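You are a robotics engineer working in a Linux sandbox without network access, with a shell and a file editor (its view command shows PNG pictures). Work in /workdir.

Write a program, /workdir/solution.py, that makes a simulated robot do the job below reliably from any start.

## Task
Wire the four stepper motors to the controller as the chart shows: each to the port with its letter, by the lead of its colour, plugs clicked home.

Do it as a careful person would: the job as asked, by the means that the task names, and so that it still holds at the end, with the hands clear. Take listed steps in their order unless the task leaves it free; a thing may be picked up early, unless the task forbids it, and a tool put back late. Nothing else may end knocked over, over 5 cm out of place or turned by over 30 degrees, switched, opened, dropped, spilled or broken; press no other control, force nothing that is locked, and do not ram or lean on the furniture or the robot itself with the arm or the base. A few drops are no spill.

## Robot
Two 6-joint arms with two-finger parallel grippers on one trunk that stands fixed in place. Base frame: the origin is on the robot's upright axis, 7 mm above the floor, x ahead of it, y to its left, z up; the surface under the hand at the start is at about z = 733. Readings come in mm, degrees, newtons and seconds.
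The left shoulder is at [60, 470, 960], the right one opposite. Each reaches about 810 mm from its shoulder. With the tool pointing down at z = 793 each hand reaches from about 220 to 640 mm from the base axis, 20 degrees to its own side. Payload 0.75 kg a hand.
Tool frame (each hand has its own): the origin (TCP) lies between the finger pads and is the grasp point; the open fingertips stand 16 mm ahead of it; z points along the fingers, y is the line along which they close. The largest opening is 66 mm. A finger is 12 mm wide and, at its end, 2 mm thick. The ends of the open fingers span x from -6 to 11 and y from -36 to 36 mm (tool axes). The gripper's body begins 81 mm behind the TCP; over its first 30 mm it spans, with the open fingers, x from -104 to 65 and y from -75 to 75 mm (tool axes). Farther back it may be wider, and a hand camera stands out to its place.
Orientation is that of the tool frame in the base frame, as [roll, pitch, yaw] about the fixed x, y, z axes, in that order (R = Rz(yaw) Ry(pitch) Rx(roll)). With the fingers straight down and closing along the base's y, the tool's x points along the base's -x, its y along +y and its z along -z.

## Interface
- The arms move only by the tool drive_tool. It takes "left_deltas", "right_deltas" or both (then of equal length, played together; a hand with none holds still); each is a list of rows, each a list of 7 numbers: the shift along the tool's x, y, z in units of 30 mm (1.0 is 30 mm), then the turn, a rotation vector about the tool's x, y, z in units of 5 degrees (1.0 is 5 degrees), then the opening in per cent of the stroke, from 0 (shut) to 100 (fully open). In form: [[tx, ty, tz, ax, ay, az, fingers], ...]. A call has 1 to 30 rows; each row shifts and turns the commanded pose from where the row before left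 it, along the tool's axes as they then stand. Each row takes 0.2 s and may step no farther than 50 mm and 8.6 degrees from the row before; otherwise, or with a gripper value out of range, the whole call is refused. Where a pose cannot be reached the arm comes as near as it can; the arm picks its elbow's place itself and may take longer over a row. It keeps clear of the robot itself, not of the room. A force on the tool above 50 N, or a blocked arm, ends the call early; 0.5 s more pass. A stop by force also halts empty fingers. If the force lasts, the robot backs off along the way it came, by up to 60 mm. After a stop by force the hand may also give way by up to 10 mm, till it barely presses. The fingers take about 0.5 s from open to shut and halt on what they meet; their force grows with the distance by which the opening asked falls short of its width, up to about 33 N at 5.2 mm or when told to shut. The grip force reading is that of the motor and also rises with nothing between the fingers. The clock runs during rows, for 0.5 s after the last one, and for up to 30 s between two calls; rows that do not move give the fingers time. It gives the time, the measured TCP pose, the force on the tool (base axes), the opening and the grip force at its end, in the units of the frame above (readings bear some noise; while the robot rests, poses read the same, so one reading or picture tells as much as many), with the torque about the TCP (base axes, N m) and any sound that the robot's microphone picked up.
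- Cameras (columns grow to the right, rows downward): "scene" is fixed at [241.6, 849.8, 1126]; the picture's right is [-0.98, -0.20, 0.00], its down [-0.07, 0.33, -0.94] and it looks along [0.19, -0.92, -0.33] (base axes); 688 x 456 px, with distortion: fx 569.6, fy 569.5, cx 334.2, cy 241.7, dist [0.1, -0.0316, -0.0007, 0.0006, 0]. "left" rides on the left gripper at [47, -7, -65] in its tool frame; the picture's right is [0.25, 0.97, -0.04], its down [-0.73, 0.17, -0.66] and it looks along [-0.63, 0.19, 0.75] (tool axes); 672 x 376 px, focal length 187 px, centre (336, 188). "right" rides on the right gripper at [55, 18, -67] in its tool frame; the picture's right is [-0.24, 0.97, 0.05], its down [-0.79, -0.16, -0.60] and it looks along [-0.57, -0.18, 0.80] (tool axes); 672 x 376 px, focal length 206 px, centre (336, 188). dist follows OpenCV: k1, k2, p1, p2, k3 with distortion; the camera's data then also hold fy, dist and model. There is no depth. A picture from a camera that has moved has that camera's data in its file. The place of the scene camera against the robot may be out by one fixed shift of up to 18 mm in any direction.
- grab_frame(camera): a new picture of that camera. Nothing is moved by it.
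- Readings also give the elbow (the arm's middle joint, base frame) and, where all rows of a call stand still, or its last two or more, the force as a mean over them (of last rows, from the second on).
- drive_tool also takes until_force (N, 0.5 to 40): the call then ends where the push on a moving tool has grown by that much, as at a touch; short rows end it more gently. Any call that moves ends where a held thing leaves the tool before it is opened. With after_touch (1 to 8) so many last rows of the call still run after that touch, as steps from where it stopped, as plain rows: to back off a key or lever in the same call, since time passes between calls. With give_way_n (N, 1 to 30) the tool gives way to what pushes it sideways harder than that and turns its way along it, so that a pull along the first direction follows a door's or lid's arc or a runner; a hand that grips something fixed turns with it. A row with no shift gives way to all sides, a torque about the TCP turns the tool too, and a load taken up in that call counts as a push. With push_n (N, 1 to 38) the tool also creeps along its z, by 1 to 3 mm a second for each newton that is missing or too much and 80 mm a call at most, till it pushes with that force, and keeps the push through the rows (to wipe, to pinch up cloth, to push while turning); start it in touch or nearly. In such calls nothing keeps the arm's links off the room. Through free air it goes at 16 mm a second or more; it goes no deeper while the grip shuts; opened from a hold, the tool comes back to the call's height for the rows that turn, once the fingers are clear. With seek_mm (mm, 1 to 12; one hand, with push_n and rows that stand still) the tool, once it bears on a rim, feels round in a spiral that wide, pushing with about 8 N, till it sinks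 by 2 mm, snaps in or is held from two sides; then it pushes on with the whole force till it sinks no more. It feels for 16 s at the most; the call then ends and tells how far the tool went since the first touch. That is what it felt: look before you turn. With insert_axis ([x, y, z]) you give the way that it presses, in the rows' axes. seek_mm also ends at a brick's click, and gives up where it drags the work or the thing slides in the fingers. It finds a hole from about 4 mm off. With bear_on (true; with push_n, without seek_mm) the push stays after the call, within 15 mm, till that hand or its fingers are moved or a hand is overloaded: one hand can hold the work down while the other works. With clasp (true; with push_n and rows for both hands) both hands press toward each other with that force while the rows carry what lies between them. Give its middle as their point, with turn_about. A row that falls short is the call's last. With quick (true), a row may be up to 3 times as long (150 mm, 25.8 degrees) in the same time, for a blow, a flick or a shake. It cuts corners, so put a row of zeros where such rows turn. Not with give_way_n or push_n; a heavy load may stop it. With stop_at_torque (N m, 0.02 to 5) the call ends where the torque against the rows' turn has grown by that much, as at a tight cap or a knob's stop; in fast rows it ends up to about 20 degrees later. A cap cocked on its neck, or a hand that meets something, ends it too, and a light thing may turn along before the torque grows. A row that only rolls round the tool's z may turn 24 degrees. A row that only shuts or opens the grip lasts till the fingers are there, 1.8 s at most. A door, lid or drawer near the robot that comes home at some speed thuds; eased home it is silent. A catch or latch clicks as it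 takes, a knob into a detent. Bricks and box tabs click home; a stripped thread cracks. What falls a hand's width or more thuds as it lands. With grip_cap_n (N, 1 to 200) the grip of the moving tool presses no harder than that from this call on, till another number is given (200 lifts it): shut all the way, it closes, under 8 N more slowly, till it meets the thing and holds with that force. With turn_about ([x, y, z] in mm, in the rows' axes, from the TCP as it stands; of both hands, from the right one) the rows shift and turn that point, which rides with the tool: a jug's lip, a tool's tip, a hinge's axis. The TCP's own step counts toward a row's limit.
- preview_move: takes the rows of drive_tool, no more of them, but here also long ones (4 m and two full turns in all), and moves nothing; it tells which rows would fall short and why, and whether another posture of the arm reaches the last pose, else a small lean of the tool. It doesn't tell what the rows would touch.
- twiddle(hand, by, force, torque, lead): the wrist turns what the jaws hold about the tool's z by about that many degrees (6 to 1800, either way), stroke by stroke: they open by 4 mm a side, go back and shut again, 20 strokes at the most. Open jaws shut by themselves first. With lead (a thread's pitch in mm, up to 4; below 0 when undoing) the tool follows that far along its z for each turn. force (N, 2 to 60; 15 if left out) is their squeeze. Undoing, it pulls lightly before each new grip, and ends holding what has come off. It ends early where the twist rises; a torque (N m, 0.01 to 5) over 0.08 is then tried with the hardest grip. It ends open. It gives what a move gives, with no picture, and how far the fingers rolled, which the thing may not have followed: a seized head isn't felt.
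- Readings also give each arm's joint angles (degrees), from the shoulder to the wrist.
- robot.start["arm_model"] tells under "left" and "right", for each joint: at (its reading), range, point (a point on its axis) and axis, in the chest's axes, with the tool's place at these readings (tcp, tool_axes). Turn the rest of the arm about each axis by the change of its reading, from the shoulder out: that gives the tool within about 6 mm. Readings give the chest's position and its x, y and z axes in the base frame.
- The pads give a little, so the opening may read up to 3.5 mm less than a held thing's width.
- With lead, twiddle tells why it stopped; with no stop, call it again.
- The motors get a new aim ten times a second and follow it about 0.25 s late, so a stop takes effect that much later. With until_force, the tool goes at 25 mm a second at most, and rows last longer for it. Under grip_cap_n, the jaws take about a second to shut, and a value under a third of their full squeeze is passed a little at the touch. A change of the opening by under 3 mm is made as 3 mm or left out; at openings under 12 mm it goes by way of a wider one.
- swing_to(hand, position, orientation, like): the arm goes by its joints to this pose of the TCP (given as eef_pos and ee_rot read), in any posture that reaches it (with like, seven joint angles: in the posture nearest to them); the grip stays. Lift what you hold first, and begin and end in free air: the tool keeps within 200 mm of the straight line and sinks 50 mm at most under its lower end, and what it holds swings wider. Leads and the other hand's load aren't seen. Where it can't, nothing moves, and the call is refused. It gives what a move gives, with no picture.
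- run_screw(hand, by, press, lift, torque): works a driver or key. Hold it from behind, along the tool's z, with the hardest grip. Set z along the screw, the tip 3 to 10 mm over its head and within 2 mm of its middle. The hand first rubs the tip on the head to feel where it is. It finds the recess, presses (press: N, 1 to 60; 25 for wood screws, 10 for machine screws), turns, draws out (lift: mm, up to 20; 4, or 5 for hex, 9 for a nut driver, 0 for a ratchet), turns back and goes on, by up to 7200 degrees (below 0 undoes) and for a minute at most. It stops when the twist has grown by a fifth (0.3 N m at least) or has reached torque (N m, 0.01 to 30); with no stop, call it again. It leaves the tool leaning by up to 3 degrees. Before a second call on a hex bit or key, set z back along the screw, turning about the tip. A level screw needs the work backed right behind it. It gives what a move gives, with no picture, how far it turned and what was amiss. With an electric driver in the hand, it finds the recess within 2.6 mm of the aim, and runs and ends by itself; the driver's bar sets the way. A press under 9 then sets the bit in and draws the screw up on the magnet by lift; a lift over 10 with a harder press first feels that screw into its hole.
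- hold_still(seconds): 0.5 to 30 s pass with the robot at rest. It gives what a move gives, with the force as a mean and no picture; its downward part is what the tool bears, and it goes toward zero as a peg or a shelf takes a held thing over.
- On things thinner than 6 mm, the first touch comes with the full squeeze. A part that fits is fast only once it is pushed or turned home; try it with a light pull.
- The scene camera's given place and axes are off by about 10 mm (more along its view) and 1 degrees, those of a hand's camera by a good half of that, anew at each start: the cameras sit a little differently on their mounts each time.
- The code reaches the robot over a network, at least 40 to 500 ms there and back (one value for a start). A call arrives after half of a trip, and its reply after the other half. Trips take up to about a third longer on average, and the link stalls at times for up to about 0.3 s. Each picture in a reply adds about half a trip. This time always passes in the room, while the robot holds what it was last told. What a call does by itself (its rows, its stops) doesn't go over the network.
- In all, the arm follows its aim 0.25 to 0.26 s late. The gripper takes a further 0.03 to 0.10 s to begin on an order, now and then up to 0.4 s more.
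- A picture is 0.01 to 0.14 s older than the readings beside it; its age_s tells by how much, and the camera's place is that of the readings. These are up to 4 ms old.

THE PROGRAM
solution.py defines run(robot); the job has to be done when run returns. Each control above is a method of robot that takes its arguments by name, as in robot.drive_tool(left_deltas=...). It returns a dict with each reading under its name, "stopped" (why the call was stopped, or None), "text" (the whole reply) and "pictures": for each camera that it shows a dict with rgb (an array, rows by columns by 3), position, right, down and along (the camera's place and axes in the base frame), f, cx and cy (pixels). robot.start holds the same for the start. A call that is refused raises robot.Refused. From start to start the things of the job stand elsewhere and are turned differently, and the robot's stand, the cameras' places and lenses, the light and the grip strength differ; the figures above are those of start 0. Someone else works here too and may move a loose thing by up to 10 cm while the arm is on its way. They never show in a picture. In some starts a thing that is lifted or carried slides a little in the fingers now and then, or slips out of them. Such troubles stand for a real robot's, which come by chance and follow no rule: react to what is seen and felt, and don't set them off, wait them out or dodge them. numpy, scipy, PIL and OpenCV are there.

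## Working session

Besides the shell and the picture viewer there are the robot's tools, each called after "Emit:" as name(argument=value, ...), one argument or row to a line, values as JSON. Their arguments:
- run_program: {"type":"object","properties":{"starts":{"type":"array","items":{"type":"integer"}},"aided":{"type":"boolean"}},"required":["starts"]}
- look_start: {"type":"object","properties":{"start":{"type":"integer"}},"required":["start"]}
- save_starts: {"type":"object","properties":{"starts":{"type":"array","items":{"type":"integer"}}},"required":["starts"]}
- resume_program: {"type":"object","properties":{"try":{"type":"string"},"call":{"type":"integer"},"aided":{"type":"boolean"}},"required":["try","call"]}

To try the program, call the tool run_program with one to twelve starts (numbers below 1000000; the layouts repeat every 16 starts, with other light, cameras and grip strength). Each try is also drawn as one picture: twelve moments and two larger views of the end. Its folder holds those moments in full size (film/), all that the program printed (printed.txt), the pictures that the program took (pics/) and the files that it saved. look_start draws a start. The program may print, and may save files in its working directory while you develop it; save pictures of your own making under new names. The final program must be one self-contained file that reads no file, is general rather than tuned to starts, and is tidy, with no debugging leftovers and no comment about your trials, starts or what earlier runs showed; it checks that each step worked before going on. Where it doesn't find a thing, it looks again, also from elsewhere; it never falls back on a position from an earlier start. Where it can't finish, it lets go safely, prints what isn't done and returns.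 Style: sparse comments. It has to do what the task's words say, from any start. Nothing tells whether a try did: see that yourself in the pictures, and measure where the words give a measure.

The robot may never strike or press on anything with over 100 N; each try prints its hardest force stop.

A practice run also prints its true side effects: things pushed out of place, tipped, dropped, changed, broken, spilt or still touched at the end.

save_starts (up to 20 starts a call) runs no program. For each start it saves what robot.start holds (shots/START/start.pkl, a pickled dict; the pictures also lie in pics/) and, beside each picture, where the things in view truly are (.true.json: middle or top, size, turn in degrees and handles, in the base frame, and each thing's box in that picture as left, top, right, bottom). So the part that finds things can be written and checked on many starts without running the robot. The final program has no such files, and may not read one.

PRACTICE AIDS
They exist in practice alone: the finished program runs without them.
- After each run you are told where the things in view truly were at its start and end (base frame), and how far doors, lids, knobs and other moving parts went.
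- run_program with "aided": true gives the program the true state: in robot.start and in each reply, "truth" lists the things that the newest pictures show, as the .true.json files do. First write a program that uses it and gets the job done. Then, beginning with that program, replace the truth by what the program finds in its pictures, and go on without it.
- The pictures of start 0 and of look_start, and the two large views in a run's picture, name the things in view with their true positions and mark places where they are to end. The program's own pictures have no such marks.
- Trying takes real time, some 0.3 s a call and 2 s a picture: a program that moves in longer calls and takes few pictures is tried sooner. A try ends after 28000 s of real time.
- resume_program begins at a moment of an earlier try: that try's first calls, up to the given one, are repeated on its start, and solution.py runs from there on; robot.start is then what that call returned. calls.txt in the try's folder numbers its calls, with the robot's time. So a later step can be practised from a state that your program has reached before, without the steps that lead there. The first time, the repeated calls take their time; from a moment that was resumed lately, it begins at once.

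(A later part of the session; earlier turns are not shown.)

Emit:
run_program(
  starts=[121,122,124,125,5003,20007,31415,77770,123456,400012,654321,999999],
)

```text
start 121: the program ran to its end; ended at 994 s after 586 calls; force stops 1, the hardest at 50 N; side effects: none; picture: runs/032_start121/film.png
truly, at the start (base frame, mm): green motor lead middle [327.0, -6.0, 750.0]; green motor plug middle [335.0, 235.0, 754.0], turned -10.0 degrees; green motor plug middle [247.0, -219.0, 754.0], turned 136.0 degrees; yellow motor lead middle [435.0, 28.0, 750.0]; yellow motor plug middle [455.0, 254.0, 754.0], turned -48.0 degrees; yellow motor plug middle [412.0, -207.0, 754.0], turned 143.0 degrees; blue motor lead middle [381.0, -52.0, 751.0]; blue motor plug middle [460.0, 184.0, 754.0], turned -7.0 degrees; blue motor plug middle [365.0, -286.0, 754.0], turned -155.0 degrees; red motor lead middle [523.0, -7.0, 750.0]; red motor plug middle [501.0, 238.0, 754.0], turned 5.0 degrees; red motor plug middle [477.0, -236.0, 754.0], turned 126.0 degrees; dropper bottle middle [341.0, 290.0, 803.0], turned -101.0 degrees; dusting brush middle [313.0, 397.0, 805.0], turned -94.0 degrees
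truly, at the end (base frame, mm): green motor lead middle [405.0, -8.0, 760.0]; green motor plug middle [536.0, 87.0, 777.0], turned -94.0 degrees; green motor plug middle [523.0, -73.0, 777.0], turned -94.0 degrees; yellow motor lead middle [448.0, -62.0, 760.0]; yellow motor plug middle [539.0, 130.0, 777.0], turned -91.0 degrees; yellow motor plug middle [508.0, -267.0, 777.0], turned -96.0 degrees; blue motor lead middle [423.0, -84.0, 760.0]; blue motor plug middle [532.0, 43.0, 777.0], turned -96.0 degrees; blue motor plug middle [513.0, -203.0, 777.0], turned -93.0 degrees; red motor lead middle [443.0, 57.0, 764.0]; red motor plug middle [542.0, 175.0, 777.0], turned -94.0 degrees; red motor plug middle [517.0, -138.0, 778.0], turned -94.0 degrees; dusting brush middle [313.0, 397.0, 805.0], turned -94.0 degrees; dropper bottle middle [341.0, 290.0, 803.0], turned -100.0 degrees; grease pot middle [340.0, 521.0, 781.0], turned -103.0 degrees; bed glue stick middle [405.0, 588.0, 798.0], turned -38.0 degrees
blue lead to E of the controller: the left arm was stopped (stopped in row 4 (left hand): the held thing left the tool; the commanded pose is now the measured one)
All eight plugs are home.

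start 122: the program ran to its end; ended at 621 s after 410 calls; force stops 0; side effects: none; picture: runs/032_start122/film.png
truly, at the start (base frame, mm): green motor lead middle [292.0, 141.0, 740.0]; green motor plug middle [268.0, 381.0, 745.0], turned 0.0 degrees; green motor plug middle [281.0, -90.0, 745.0], turned 152.0 degrees; yellow motor lead middle [334.0, 40.0, 740.0]; yellow motor plug middle [322.0, 289.0, 745.0], turned 1.0 degrees; yellow motor plug middle [346.0, -209.0, 745.0], turned -177.0 degrees; blue motor lead middle [369.0, 93.0, 741.0]; blue motor plug middle [344.0, 339.0, 745.0], turned 4.0 degrees; blue motor plug middle [437.0, -138.0, 745.0], turned -141.0 degrees; red motor lead middle [433.0, 92.0, 742.0]; red motor plug middle [418.0, 334.0, 745.0], turned 21.0 degrees; red motor plug middle [381.0, -147.0, 745.0], turned 161.0 degrees; dropper bottle middle [255.0, 445.0, 794.0], turned -59.0 degrees; dusting brush middle [298.0, 491.0, 795.0], turned -66.0 degrees
truly, at the end (base frame, mm): green motor lead middle [387.0, 147.0, 752.0]; green motor plug middle [511.0, 221.0, 767.0], turned -87.0 degrees; green motor plug middle [517.0, 61.0, 768.0], turned -88.0 degrees; yellow motor lead middle [444.0, 64.0, 758.0]; yellow motor plug middle [510.0, 265.0, 767.0], turned -87.0 degrees; yellow motor plug middle [524.0, -133.0, 768.0], turned -91.0 degrees; blue motor lead middle [412.0, 77.0, 749.0]; blue motor plug middle [513.0, 177.0, 767.0], turned -88.0 degrees; blue motor plug middle [522.0, -69.0, 768.0], turned -89.0 degrees; red motor lead middle [416.0, 140.0, 749.0]; red motor plug middle [508.0, 309.0, 767.0], turned -86.0 degrees; red motor plug middle [519.0, -4.0, 768.0], turned -88.0 degrees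; dropper bottle middle [255.0, 445.0, 794.0], turned -59.0 degrees; dusting brush middle [298.0, 491.0, 795.0], turned -66.0 degrees; grease pot middle [254.0, 577.0, 772.0], turned -117.0 degrees; bed glue stick middle [282.0, 683.0, 788.0], turned -90.0 degrees
All eight plugs are home.

start 124: the program ran to its end; ended at 648 s after 450 calls; force stops 0; side effects: none; picture: runs/032_start124/film.png
truly, at the start (base frame, mm): green motor lead middle [322.0, -21.0, 739.0]; green motor plug middle [300.0, 221.0, 742.0], turned 6.0 degrees; green motor plug middle [297.0, -252.0, 742.0], turned 149.0 degrees; yellow motor lead middle [339.0, -10.0, 738.0]; yellow motor plug middle [357.0, 224.0, 742.0], turned -15.0 degrees; yellow motor plug middle [324.0, -248.0, 742.0], turned 167.0 degrees; blue motor lead middle [366.0, -18.0, 739.0]; blue motor plug middle [382.0, 196.0, 742.0], turned -32.0 degrees; blue motor plug middle [417.0, -255.0, 742.0], turned 178.0 degrees; red motor lead middle [449.0, -40.0, 738.0]; red motor plug middle [506.0, 165.0, 742.0], turned -59.0 degrees; red motor plug middle [501.0, -279.0, 742.0], turned -165.0 degrees; dropper bottle middle [338.0, 343.0, 791.0], turned -45.0 degrees; dusting brush middle [314.0, 423.0, 792.0], turned -94.0 degrees
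truly, at the end (base frame, mm): green motor lead middle [402.0, 64.0, 747.0]; green motor plug middle [533.0, 114.0, 765.0], turned -96.0 degrees; green motor plug middle [516.0, -45.0, 765.0], turned -97.0 degrees; yellow motor lead middle [440.0, -33.0, 750.0]; yellow motor plug middle [538.0, 158.0, 765.0], turned -94.0 degrees; yellow motor plug middle [496.0, -239.0, 765.0], turned -98.0 degrees; blue motor lead middle [424.0, -46.0, 747.0]; blue motor plug middle [529.0, 70.0, 765.0], turned -96.0 degrees; blue motor plug middle [503.0, -175.0, 765.0], turned -95.0 degrees; red motor lead middle [428.0, 50.0, 745.0]; red motor plug middle [543.0, 202.0, 765.0], turned -95.0 degrees; red motor plug middle [510.0, -110.0, 765.0], turned -96.0 degrees; dusting brush middle [314.0, 423.0, 792.0], turned -94.0 degrees; dropper bottle middle [338.0, 343.0, 791.0], turned -45.0 degrees; grease pot middle [329.0, 528.0, 769.0], turned -128.0 degrees; bed glue stick middle [352.0, 613.0, 785.0], turned -141.0 degrees
All eight plugs are home.

start 125: the program ran to its end; ended at 714 s after 420 calls; force stops 0; side effects: none; picture: runs/032_start125/film.png
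truly, at the start (base frame, mm): green motor lead middle [298.0, -74.0, 744.0]; green motor plug middle [310.0, 168.0, 749.0], turned -14.0 degrees; green motor plug middle [247.0, -304.0, 749.0], turned 163.0 degrees; yellow motor lead middle [347.0, 10.0, 744.0]; yellow motor plug middle [369.0, 258.0, 749.0], turned -5.0 degrees; yellow motor plug middle [326.0, -237.0, 749.0], turned 175.0 degrees; blue motor lead middle [445.0, -25.0, 744.0]; blue motor plug middle [479.0, 203.0, 749.0], turned -31.0 degrees; blue motor plug middle [351.0, -235.0, 749.0], turned 145.0 degrees; red motor lead middle [497.0, -1.0, 746.0]; red motor plug middle [521.0, 229.0, 749.0], turned 12.0 degrees; red motor plug middle [411.0, -214.0, 749.0], turned 172.0 degrees; dropper bottle middle [361.0, 326.0, 794.0], turned -75.0 degrees; dusting brush middle [311.0, 376.0, 795.0], turned -74.0 degrees; grease pot middle [332.0, 475.0, 774.0], turned -85.0 degrees
truly, at the end (base frame, mm): green motor lead middle [409.0, 40.0, 755.0]; green motor plug middle [542.0, 99.0, 771.0], turned -95.0 degrees; green motor plug middle [526.0, -62.0, 771.0], turned -94.0 degrees; yellow motor lead middle [452.0, -50.0, 761.0]; yellow motor plug middle [545.0, 141.0, 770.0], turned -92.0 degrees; yellow motor plug middle [507.0, -255.0, 771.0], turned -98.0 degrees; blue motor lead middle [416.0, -63.0, 752.0]; blue motor plug middle [538.0, 57.0, 770.0], turned -96.0 degrees; blue motor plug middle [514.0, -191.0, 771.0], turned -94.0 degrees; red motor lead middle [436.0, 41.0, 752.0]; red motor plug middle [550.0, 184.0, 770.0], turned -95.0 degrees; red motor plug middle [519.0, -125.0, 772.0], turned -97.0 degrees; dusting brush middle [311.0, 376.0, 795.0], turned -74.0 degrees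; dropper bottle middle [361.0, 326.0, 794.0], turned -75.0 degrees; grease pot middle [332.0, 475.0, 774.0], turned -85.0 degrees; cleaning caddy middle [544.0, 476.0, 762.0], turned -64.0 degrees
All eight plugs are home.

start 5003: the program ran to its end; ended at 915 s after 503 calls; force stops 0; side effects: none; picture: runs/032_start5003/film.png
truly, at the start (base frame, mm): green motor lead middle [363.0, 138.0, 745.0]; green motor plug middle [309.0, 373.0, 750.0], turned 1.0 degrees; green motor plug middle [422.0, -99.0, 750.0], turned -173.0 degrees; yellow motor lead middle [362.0, 47.0, 746.0]; yellow motor plug middle [343.0, 292.0, 750.0], turned 2.0 degrees; yellow motor plug middle [423.0, -195.0, 750.0], turned -165.0 degrees; blue motor lead middle [496.0, 43.0, 745.0]; blue motor plug middle [421.0, 247.0, 750.0], turned 68.0 degrees; blue motor plug middle [525.0, -158.0, 750.0], turned -105.0 degrees; red motor lead middle [542.0, 82.0, 745.0]; red motor plug middle [438.0, 286.0, 750.0], turned 49.0 degrees; red motor plug middle [557.0, -152.0, 750.0], turned 177.0 degrees; dropper bottle middle [317.0, 460.0, 794.0], turned -84.0 degrees; dusting brush middle [251.0, 533.0, 795.0], turned -60.0 degrees; cleaning caddy middle [436.0, 599.0, 762.0], turned -92.0 degrees; grease pot middle [257.0, 591.0, 774.0], turned -43.0 degrees
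truly, at the end (base frame, mm): green motor lead middle [427.0, 155.0, 756.0]; green motor plug middle [543.0, 241.0, 772.0], turned -84.0 degrees; green motor plug middle [562.0, 81.0, 772.0], turned -83.0 degrees; yellow motor lead middle [487.0, 78.0, 764.0]; yellow motor plug middle [538.0, 284.0, 772.0], turned -82.0 degrees; yellow motor plug middle [585.0, -112.0, 773.0], turned -85.0 degrees; blue motor lead middle [448.0, 74.0, 755.0]; blue motor plug middle [548.0, 197.0, 772.0], turned -83.0 degrees; blue motor plug middle [577.0, -48.0, 772.0], turned -82.0 degrees; red motor lead middle [450.0, 157.0, 754.0]; red motor plug middle [532.0, 328.0, 772.0], turned -82.0 degrees; red motor plug middle [569.0, 17.0, 773.0], turned -84.0 degrees; dropper bottle middle [317.0, 460.0, 794.0], turned -84.0 degrees; dusting brush middle [251.0, 533.0, 795.0], turned -60.0 degrees; grease pot middle [257.0, 591.0, 774.0], turned -43.0 degrees; cleaning caddy middle [436.0, 599.0, 762.0], turned -92.0 degrees
All eight plugs are home.

start 20007: the program ran to its end; ended at 695 s after 411 calls; force stops 0; side effects: none; picture: runs/032_start20007/film.png
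truly, at the start (base frame, mm): green motor lead middle [298.0, -10.0, 749.0]; green motor plug middle [310.0, 234.0, 753.0], turned 1.0 degrees; green motor plug middle [296.0, -257.0, 753.0], turned -179.0 degrees; yellow motor lead middle [384.0, -41.0, 749.0]; yellow motor plug middle [335.0, 185.0, 753.0], turned 0.0 degrees; yellow motor plug middle [361.0, -261.0, 753.0], turned 155.0 degrees; blue motor lead middle [498.0, 43.0, 749.0]; blue motor plug middle [505.0, 291.0, 753.0], turned -1.0 degrees; blue motor plug middle [492.0, -205.0, 753.0], turned 179.0 degrees; red motor lead middle [496.0, -65.0, 750.0]; red motor plug middle [456.0, 181.0, 753.0], turned 11.0 degrees; red motor plug middle [559.0, -305.0, 753.0], turned -167.0 degrees; dropper bottle middle [283.0, 324.0, 798.0], turned -43.0 degrees; dusting brush middle [347.0, 356.0, 799.0], turned -126.0 degrees; grease pot middle [277.0, 464.0, 778.0], turned -55.0 degrees
truly, at the end (base frame, mm): green motor lead middle [420.0, 34.0, 759.0]; green motor plug middle [542.0, 104.0, 775.0], turned -86.0 degrees; green motor plug middle [547.0, -57.0, 776.0], turned -87.0 degrees; yellow motor lead middle [474.0, -55.0, 764.0]; yellow motor plug middle [541.0, 146.0, 775.0], turned -85.0 degrees; yellow motor plug middle [553.0, -251.0, 776.0], turned -91.0 degrees; blue motor lead middle [466.0, -12.0, 758.0]; blue motor plug middle [544.0, 63.0, 775.0], turned -89.0 degrees; blue motor plug middle [551.0, -185.0, 776.0], turned -92.0 degrees; red motor lead middle [471.0, -6.0, 757.0]; red motor plug middle [539.0, 189.0, 775.0], turned -85.0 degrees; red motor plug middle [549.0, -121.0, 776.0], turned -89.0 degrees; dusting brush middle [347.0, 356.0, 799.0], turned -126.0 degrees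; dropper bottle middle [283.0, 324.0, 798.0], turned -43.0 degrees; grease pot middle [277.0, 464.0, 778.0], turned -55.0 degrees; bed glue stick middle [271.0, 523.0, 793.0], turned -41.0 degrees
All eight plugs are home.

start 31415: the program ran to its end; ended at 632 s after 409 calls; force stops 0; side effects: none; picture: runs/032_start31415/film.png
truly, at the start (base frame, mm): green motor lead middle [297.0, -11.0, 749.0]; green motor plug middle [310.0, 233.0, 753.0], turned 2.0 degrees; green motor plug middle [296.0, -257.0, 753.0], turned -178.0 degrees; yellow motor lead middle [384.0, -41.0, 749.0]; yellow motor plug middle [335.0, 185.0, 753.0], turned 0.0 degrees; yellow motor plug middle [361.0, -261.0, 753.0], turned 155.0 degrees; blue motor lead middle [498.0, 43.0, 749.0]; blue motor plug middle [505.0, 291.0, 753.0], turned -1.0 degrees; blue motor plug middle [492.0, -205.0, 753.0], turned 179.0 degrees; red motor lead middle [496.0, -65.0, 750.0]; red motor plug middle [456.0, 181.0, 753.0], turned 11.0 degrees; red motor plug middle [559.0, -305.0, 753.0], turned -167.0 degrees; dropper bottle middle [283.0, 324.0, 798.0], turned -43.0 degrees; dusting brush middle [347.0, 356.0, 799.0], turned -126.0 degrees; grease pot middle [277.0, 464.0, 778.0], turned -55.0 degrees
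truly, at the end (base frame, mm): green motor lead middle [420.0, 32.0, 759.0]; green motor plug middle [542.0, 104.0, 775.0], turned -86.0 degrees; green motor plug middle [547.0, -57.0, 776.0], turned -86.0 degrees; yellow motor lead middle [475.0, -56.0, 764.0]; yellow motor plug middle [541.0, 146.0, 775.0], turned -85.0 degrees; yellow motor plug middle [554.0, -251.0, 776.0], turned -89.0 degrees; blue motor lead middle [467.0, -12.0, 758.0]; blue motor plug middle [544.0, 63.0, 775.0], turned -90.0 degrees; blue motor plug middle [551.0, -186.0, 776.0], turned -91.0 degrees; red motor lead middle [470.0, -7.0, 757.0]; red motor plug middle [539.0, 189.0, 775.0], turned -85.0 degrees; red motor plug middle [549.0, -121.0, 776.0], turned -88.0 degrees; dusting brush middle [347.0, 356.0, 799.0], turned -126.0 degrees; dropper bottle middle [283.0, 324.0, 798.0], turned -43.0 degrees; cleaning caddy middle [502.0, 494.0, 766.0], turned -82.0 degrees
red lead to X of the motors: its plug has moved
All eight plugs are home.

start 77770: the program ran to its end; ended at 593 s after 407 calls; force stops 0; side effects: none; picture: runs/032_start77770/film.png
truly, at the start (base frame, mm): green motor lead middle [292.0, 141.0, 740.0]; green motor plug middle [268.0, 381.0, 745.0], turned 0.0 degrees; green motor plug middle [281.0, -88.0, 745.0], turned 150.0 degrees; yellow motor lead middle [334.0, 40.0, 740.0]; yellow motor plug middle [322.0, 289.0, 745.0], turned 1.0 degrees; yellow motor plug middle [346.0, -209.0, 745.0], turned -177.0 degrees; blue motor lead middle [375.0, 88.0, 741.0]; blue motor plug middle [347.0, 332.0, 745.0], turned 0.0 degrees; blue motor plug middle [435.0, -150.0, 745.0], turned -154.0 degrees; red motor lead middle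 [432.0, 92.0, 742.0]; red motor plug middle [417.0, 334.0, 745.0], turned 21.0 degrees; red motor plug middle [381.0, -148.0, 745.0], turned 163.0 degrees; dropper bottle middle [255.0, 445.0, 794.0], turned -59.0 degrees; dusting brush middle [298.0, 491.0, 795.0], turned -66.0 degrees
truly, at the end (base frame, mm): green motor lead middle [388.0, 148.0, 751.0]; green motor plug middle [512.0, 221.0, 767.0], turned -87.0 degrees; green motor plug middle [517.0, 61.0, 768.0], turned -87.0 degrees; yellow motor lead middle [445.0, 63.0, 758.0]; yellow motor plug middle [510.0, 265.0, 767.0], turned -87.0 degrees; yellow motor plug middle [524.0, -134.0, 768.0], turned -88.0 degrees; blue motor lead middle [413.0, 77.0, 748.0]; blue motor plug middle [513.0, 177.0, 767.0], turned -89.0 degrees; blue motor plug middle [522.0, -69.0, 767.0], turned -89.0 degrees; red motor lead middle [416.0, 144.0, 748.0]; red motor plug middle [509.0, 309.0, 767.0], turned -87.0 degrees; red motor plug middle [519.0, -4.0, 768.0], turned -89.0 degrees; dropper bottle middle [255.0, 445.0, 794.0], turned -59.0 degrees; dusting brush middle [298.0, 491.0, 795.0], turned -66.0 degrees; cleaning caddy middle [481.0, 533.0, 759.0], turned -93.0 degrees
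All eight plugs are home.

start 123456: the program ran to its end; ended at 778 s after 483 calls; force stops 0; side effects: none; picture: runs/032_start123456/film.png
truly, at the start (base frame, mm): green motor lead middle [355.0, 123.0, 736.0]; green motor plug middle [395.0, 368.0, 740.0], turned 0.0 degrees; green motor plug middle [267.0, -108.0, 740.0], turned 154.0 degrees; yellow motor lead middle [336.0, 38.0, 736.0]; yellow motor plug middle [279.0, 281.0, 740.0], turned 6.0 degrees; yellow motor plug middle [379.0, -207.0, 740.0], turned -168.0 degrees; blue motor lead middle [497.0, 138.0, 736.0]; blue motor plug middle [482.0, 374.0, 740.0], turned 15.0 degrees; blue motor plug middle [440.0, -81.0, 740.0], turned 133.0 degrees; red motor lead middle [510.0, 124.0, 736.0]; red motor plug middle [422.0, 347.0, 740.0], turned 34.0 degrees; red motor plug middle [500.0, -115.0, 740.0], turned 163.0 degrees; dropper bottle middle [259.0, 430.0, 786.0], turned -122.0 degrees; dusting brush middle [327.0, 485.0, 788.0], turned -133.0 degrees
truly, at the end (base frame, mm): green motor lead middle [406.0, 144.0, 744.0]; green motor plug middle [526.0, 218.0, 762.0], turned -87.0 degrees; green motor plug middle [537.0, 57.0, 762.0], turned -86.0 degrees; yellow motor lead middle [463.0, 58.0, 755.0]; yellow motor plug middle [524.0, 261.0, 763.0], turned -86.0 degrees; yellow motor plug middle [551.0, -136.0, 763.0], turned -90.0 degrees; blue motor lead middle [429.0, 64.0, 743.0]; blue motor plug middle [530.0, 173.0, 762.0], turned -87.0 degrees; blue motor plug middle [546.0, -72.0, 763.0], turned -89.0 degrees; red motor lead middle [431.0, 135.0, 742.0]; red motor plug middle [520.0, 305.0, 762.0], turned -83.0 degrees; red motor plug middle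 [541.0, -7.0, 763.0], turned -88.0 degrees; dropper bottle middle [259.0, 430.0, 786.0], turned -122.0 degrees; dusting brush middle [327.0, 485.0, 788.0], turned -133.0 degrees; cleaning caddy middle [480.0, 578.0, 754.0], turned -52.0 degrees
blue lead to E of the controller: the fingers didn't get its cord alone
All eight plugs are home.

start 400012: the program ran to its end; ended at 736 s after 424 calls; force stops 0; side effects: none; picture: runs/032_start400012/film.png
truly, at the start (base frame, mm): green motor lead middle [322.0, -21.0, 739.0]; green motor plug middle [300.0, 221.0, 742.0], turned 6.0 degrees; green motor plug middle [297.0, -253.0, 742.0], turned 150.0 degrees; yellow motor lead middle [340.0, -9.0, 738.0]; yellow motor plug middle [357.0, 228.0, 742.0], turned -14.0 degrees; yellow motor plug middle [324.0, -248.0, 742.0], turned 167.0 degrees; blue motor lead middle [366.0, -16.0, 739.0]; blue motor plug middle [376.0, 206.0, 742.0], turned -22.0 degrees; blue motor plug middle [417.0, -255.0, 742.0], turned 180.0 degrees; red motor lead middle [449.0, -40.0, 738.0]; red motor plug middle [506.0, 168.0, 742.0], turned -56.0 degrees; red motor plug middle [501.0, -279.0, 742.0], turned -165.0 degrees; dropper bottle middle [338.0, 343.0, 791.0], turned -45.0 degrees; dusting brush middle [314.0, 423.0, 792.0], turned -94.0 degrees
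truly, at the end (base frame, mm): green motor lead middle [464.0, 56.0, 745.0]; green motor plug middle [533.0, 114.0, 764.0], turned -95.0 degrees; green motor plug middle [516.0, -45.0, 765.0], turned -96.0 degrees; yellow motor lead middle [443.0, -33.0, 755.0]; yellow motor plug middle [538.0, 158.0, 764.0], turned -94.0 degrees; yellow motor plug middle [496.0, -239.0, 765.0], turned -97.0 degrees; blue motor lead middle [406.0, -30.0, 746.0]; blue motor plug middle [528.0, 70.0, 765.0], turned -95.0 degrees; blue motor plug middle [503.0, -175.0, 765.0], turned -96.0 degrees; red motor lead middle [425.0, 53.0, 746.0]; red motor plug middle [542.0, 202.0, 765.0], turned -94.0 degrees; red motor plug middle [510.0, -109.0, 765.0], turned -97.0 degrees; dusting brush middle [314.0, 423.0, 792.0], turned -94.0 degrees; dropper bottle middle [338.0, 343.0, 791.0], turned -45.0 degrees; grease pot middle [329.0, 528.0, 769.0], turned -128.0 degrees; cleaning caddy middle [535.0, 408.0, 757.0], turned -93.0 degrees
All eight plugs are home.

start 654321: the program ran to its end; ended at 600 s after 423 calls; force stops 0; side effects: none; picture: runs/032_start654321/film.png
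truly, at the start (base frame, mm): green motor lead middle [278.0, -14.0, 750.0]; green motor plug middle [296.0, 230.0, 754.0], turned -12.0 degrees; green motor plug middle [308.0, -260.0, 754.0], turned -168.0 degrees; yellow motor lead middle [337.0, -75.0, 750.0]; yellow motor plug middle [346.0, 174.0, 754.0], turned -2.0 degrees; yellow motor plug middle [331.0, -324.0, 754.0], turned 178.0 degrees; blue motor lead middle [385.0, -32.0, 750.0]; blue motor plug middle [429.0, 209.0, 754.0], turned -15.0 degrees; blue motor plug middle [406.0, -273.0, 754.0], turned -180.0 degrees; red motor lead middle [515.0, -61.0, 750.0]; red motor plug middle [504.0, 180.0, 754.0], turned 30.0 degrees; red motor plug middle [521.0, -297.0, 754.0], turned -156.0 degrees; dropper bottle middle [320.0, 321.0, 802.0], turned -91.0 degrees; dusting brush middle [291.0, 369.0, 803.0], turned -77.0 degrees; grease pot middle [294.0, 441.0, 781.0], turned -85.0 degrees; cleaning caddy middle [512.0, 431.0, 769.0], turned -100.0 degrees
truly, at the end (base frame, mm): green motor lead middle [404.0, 19.0, 761.0]; green motor plug middle [531.0, 81.0, 777.0], turned -92.0 degrees; green motor plug middle [527.0, -81.0, 778.0], turned -91.0 degrees; yellow motor lead middle [452.0, -73.0, 766.0]; yellow motor plug middle [532.0, 123.0, 776.0], turned -90.0 degrees; yellow motor plug middle [521.0, -274.0, 777.0], turned -95.0 degrees; blue motor lead middle [416.0, -83.0, 757.0]; blue motor plug middle [529.0, 37.0, 777.0], turned -91.0 degrees; blue motor plug middle [523.0, -210.0, 777.0], turned -92.0 degrees; red motor lead middle [429.0, 17.0, 758.0]; red motor plug middle [533.0, 167.0, 777.0], turned -90.0 degrees; red motor plug middle [525.0, -145.0, 777.0], turned -92.0 degrees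; dusting brush middle [291.0, 369.0, 803.0], turned -77.0 degrees; dropper bottle middle [320.0, 321.0, 802.0], turned -91.0 degrees; grease pot middle [294.0, 441.0, 781.0], turned -85.0 degrees; bed glue stick middle [342.0, 538.0, 797.0], turned -125.0 degrees
All eight plugs are home.

start 999999: the program ran to its end; ended at 688 s after 426 calls; force stops 0; side effects: none; picture: runs/032_start999999/film.png
truly, at the start (base frame, mm): green motor lead middle [306.0, -10.0, 749.0]; green motor plug middle [292.0, 229.0, 753.0], turned 29.0 degrees; green motor plug middle [237.0, -244.0, 753.0], turned 164.0 degrees; yellow motor lead middle [483.0, 48.0, 749.0]; yellow motor plug middle [456.0, 292.0, 753.0], turned 13.0 degrees; yellow motor plug middle [481.0, -196.0, 753.0], turned 170.0 degrees; blue motor lead middle [359.0, 55.0, 749.0]; blue motor plug middle [365.0, 303.0, 753.0], turned -1.0 degrees; blue motor plug middle [331.0, -190.0, 753.0], turned 175.0 degrees; red motor lead middle [451.0, -31.0, 749.0]; red motor plug middle [438.0, 203.0, 753.0], turned 6.0 degrees; red motor plug middle [357.0, -237.0, 753.0], turned 133.0 degrees; dropper bottle middle [380.0, 356.0, 800.0], turned -64.0 degrees; dusting brush middle [335.0, 435.0, 801.0], turned -69.0 degrees; grease pot middle [349.0, 498.0, 779.0], turned -74.0 degrees; cleaning caddy middle [561.0, 462.0, 767.0], turned -91.0 degrees
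truly, at the end (base frame, mm): green motor lead middle [408.0, 31.0, 759.0]; green motor plug middle [542.0, 90.0, 774.0], turned -96.0 degrees; green motor plug middle [522.0, -71.0, 776.0], turned -96.0 degrees; yellow motor lead middle [453.0, -57.0, 756.0]; yellow motor plug middle [547.0, 131.0, 774.0], turned -94.0 degrees; yellow motor plug middle [499.0, -263.0, 775.0], turned -100.0 degrees; blue motor lead middle [411.0, -57.0, 758.0]; blue motor plug middle [537.0, 49.0, 774.0], turned -97.0 degrees; blue motor plug middle [507.0, -200.0, 776.0], turned -97.0 degrees; red motor lead middle [433.0, 30.0, 757.0]; red motor plug middle [552.0, 172.0, 774.0], turned -96.0 degrees; red motor plug middle [514.0, -135.0, 776.0], turned -98.0 degrees; dusting brush middle [335.0, 435.0, 801.0], turned -69.0 degrees; dropper bottle middle [380.0, 356.0, 800.0], turned -64.0 degrees; grease pot middle [349.0, 498.0, 779.0], turned -74.0 degrees; cleaning caddy middle [561.0, 462.0, 767.0], turned -91.0 degrees
green lead to Z of the controller: its plug has moved
All eight plugs are home.
```

View /workdir/runs/032_start121/film.png

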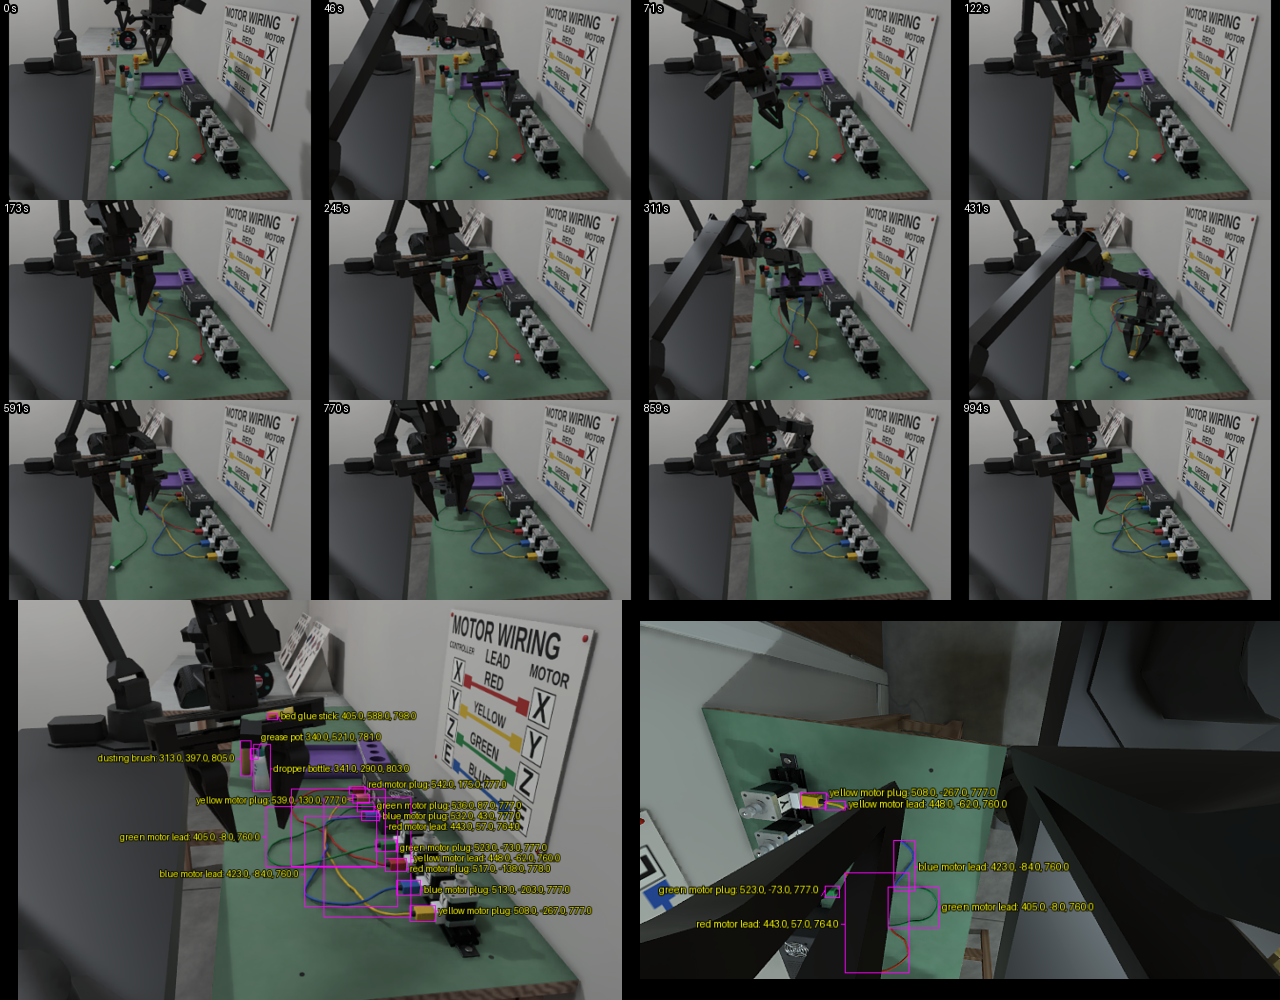

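```bash
cd /workdir && cmp solution.py runs/032_start121/solution.py && echo same; grep -v "drive_tool$\|grab_frame$" runs/032_start121/calls.txt | head; cat runs/032_start121/printed.txt; ls runs/032_start121/pics | wc -l; cat pm.py
```

```text
same
blue lead to E of the controller: the left arm was stopped (stopped in row 4 (left hand): the held thing left the tool; the commanded pose is now the measured one)
All eight plugs are home.
220
import sys,glob,cv2,numpy as np
run=sys.argv[1]; a,b=map(int,sys.argv[2].split('-')); s=float(sys.argv[3]) if len(sys.argv)>3 else .6; cols=int(1650/(672*s))
fs=sorted(glob.glob(f'runs/{run}/pics/*.png'),key=lambda f:int(f.split('/')[-1].split('_')[0]))
ims=[]
for f in fs:
    n=int(f.split('/')[-1].split('_')[0])
    if a<=n<=b:
        im=cv2.resize(cv2.imread(f),None,fx=s,fy=s,interpolation=cv2.INTER_AREA); cv2.putText(im,f.split('/')[-1][:-4],(4,16),0,.5,(255,255,255),1); ims.append(im)
while len(ims)%cols: ims.append(ims[0]*0)
cv2.imwrite('v/m.jpg',np.vstack([np.hstack(ims[i:i+cols]) for i in range(0,len(ims),cols)]),[1,85])
```

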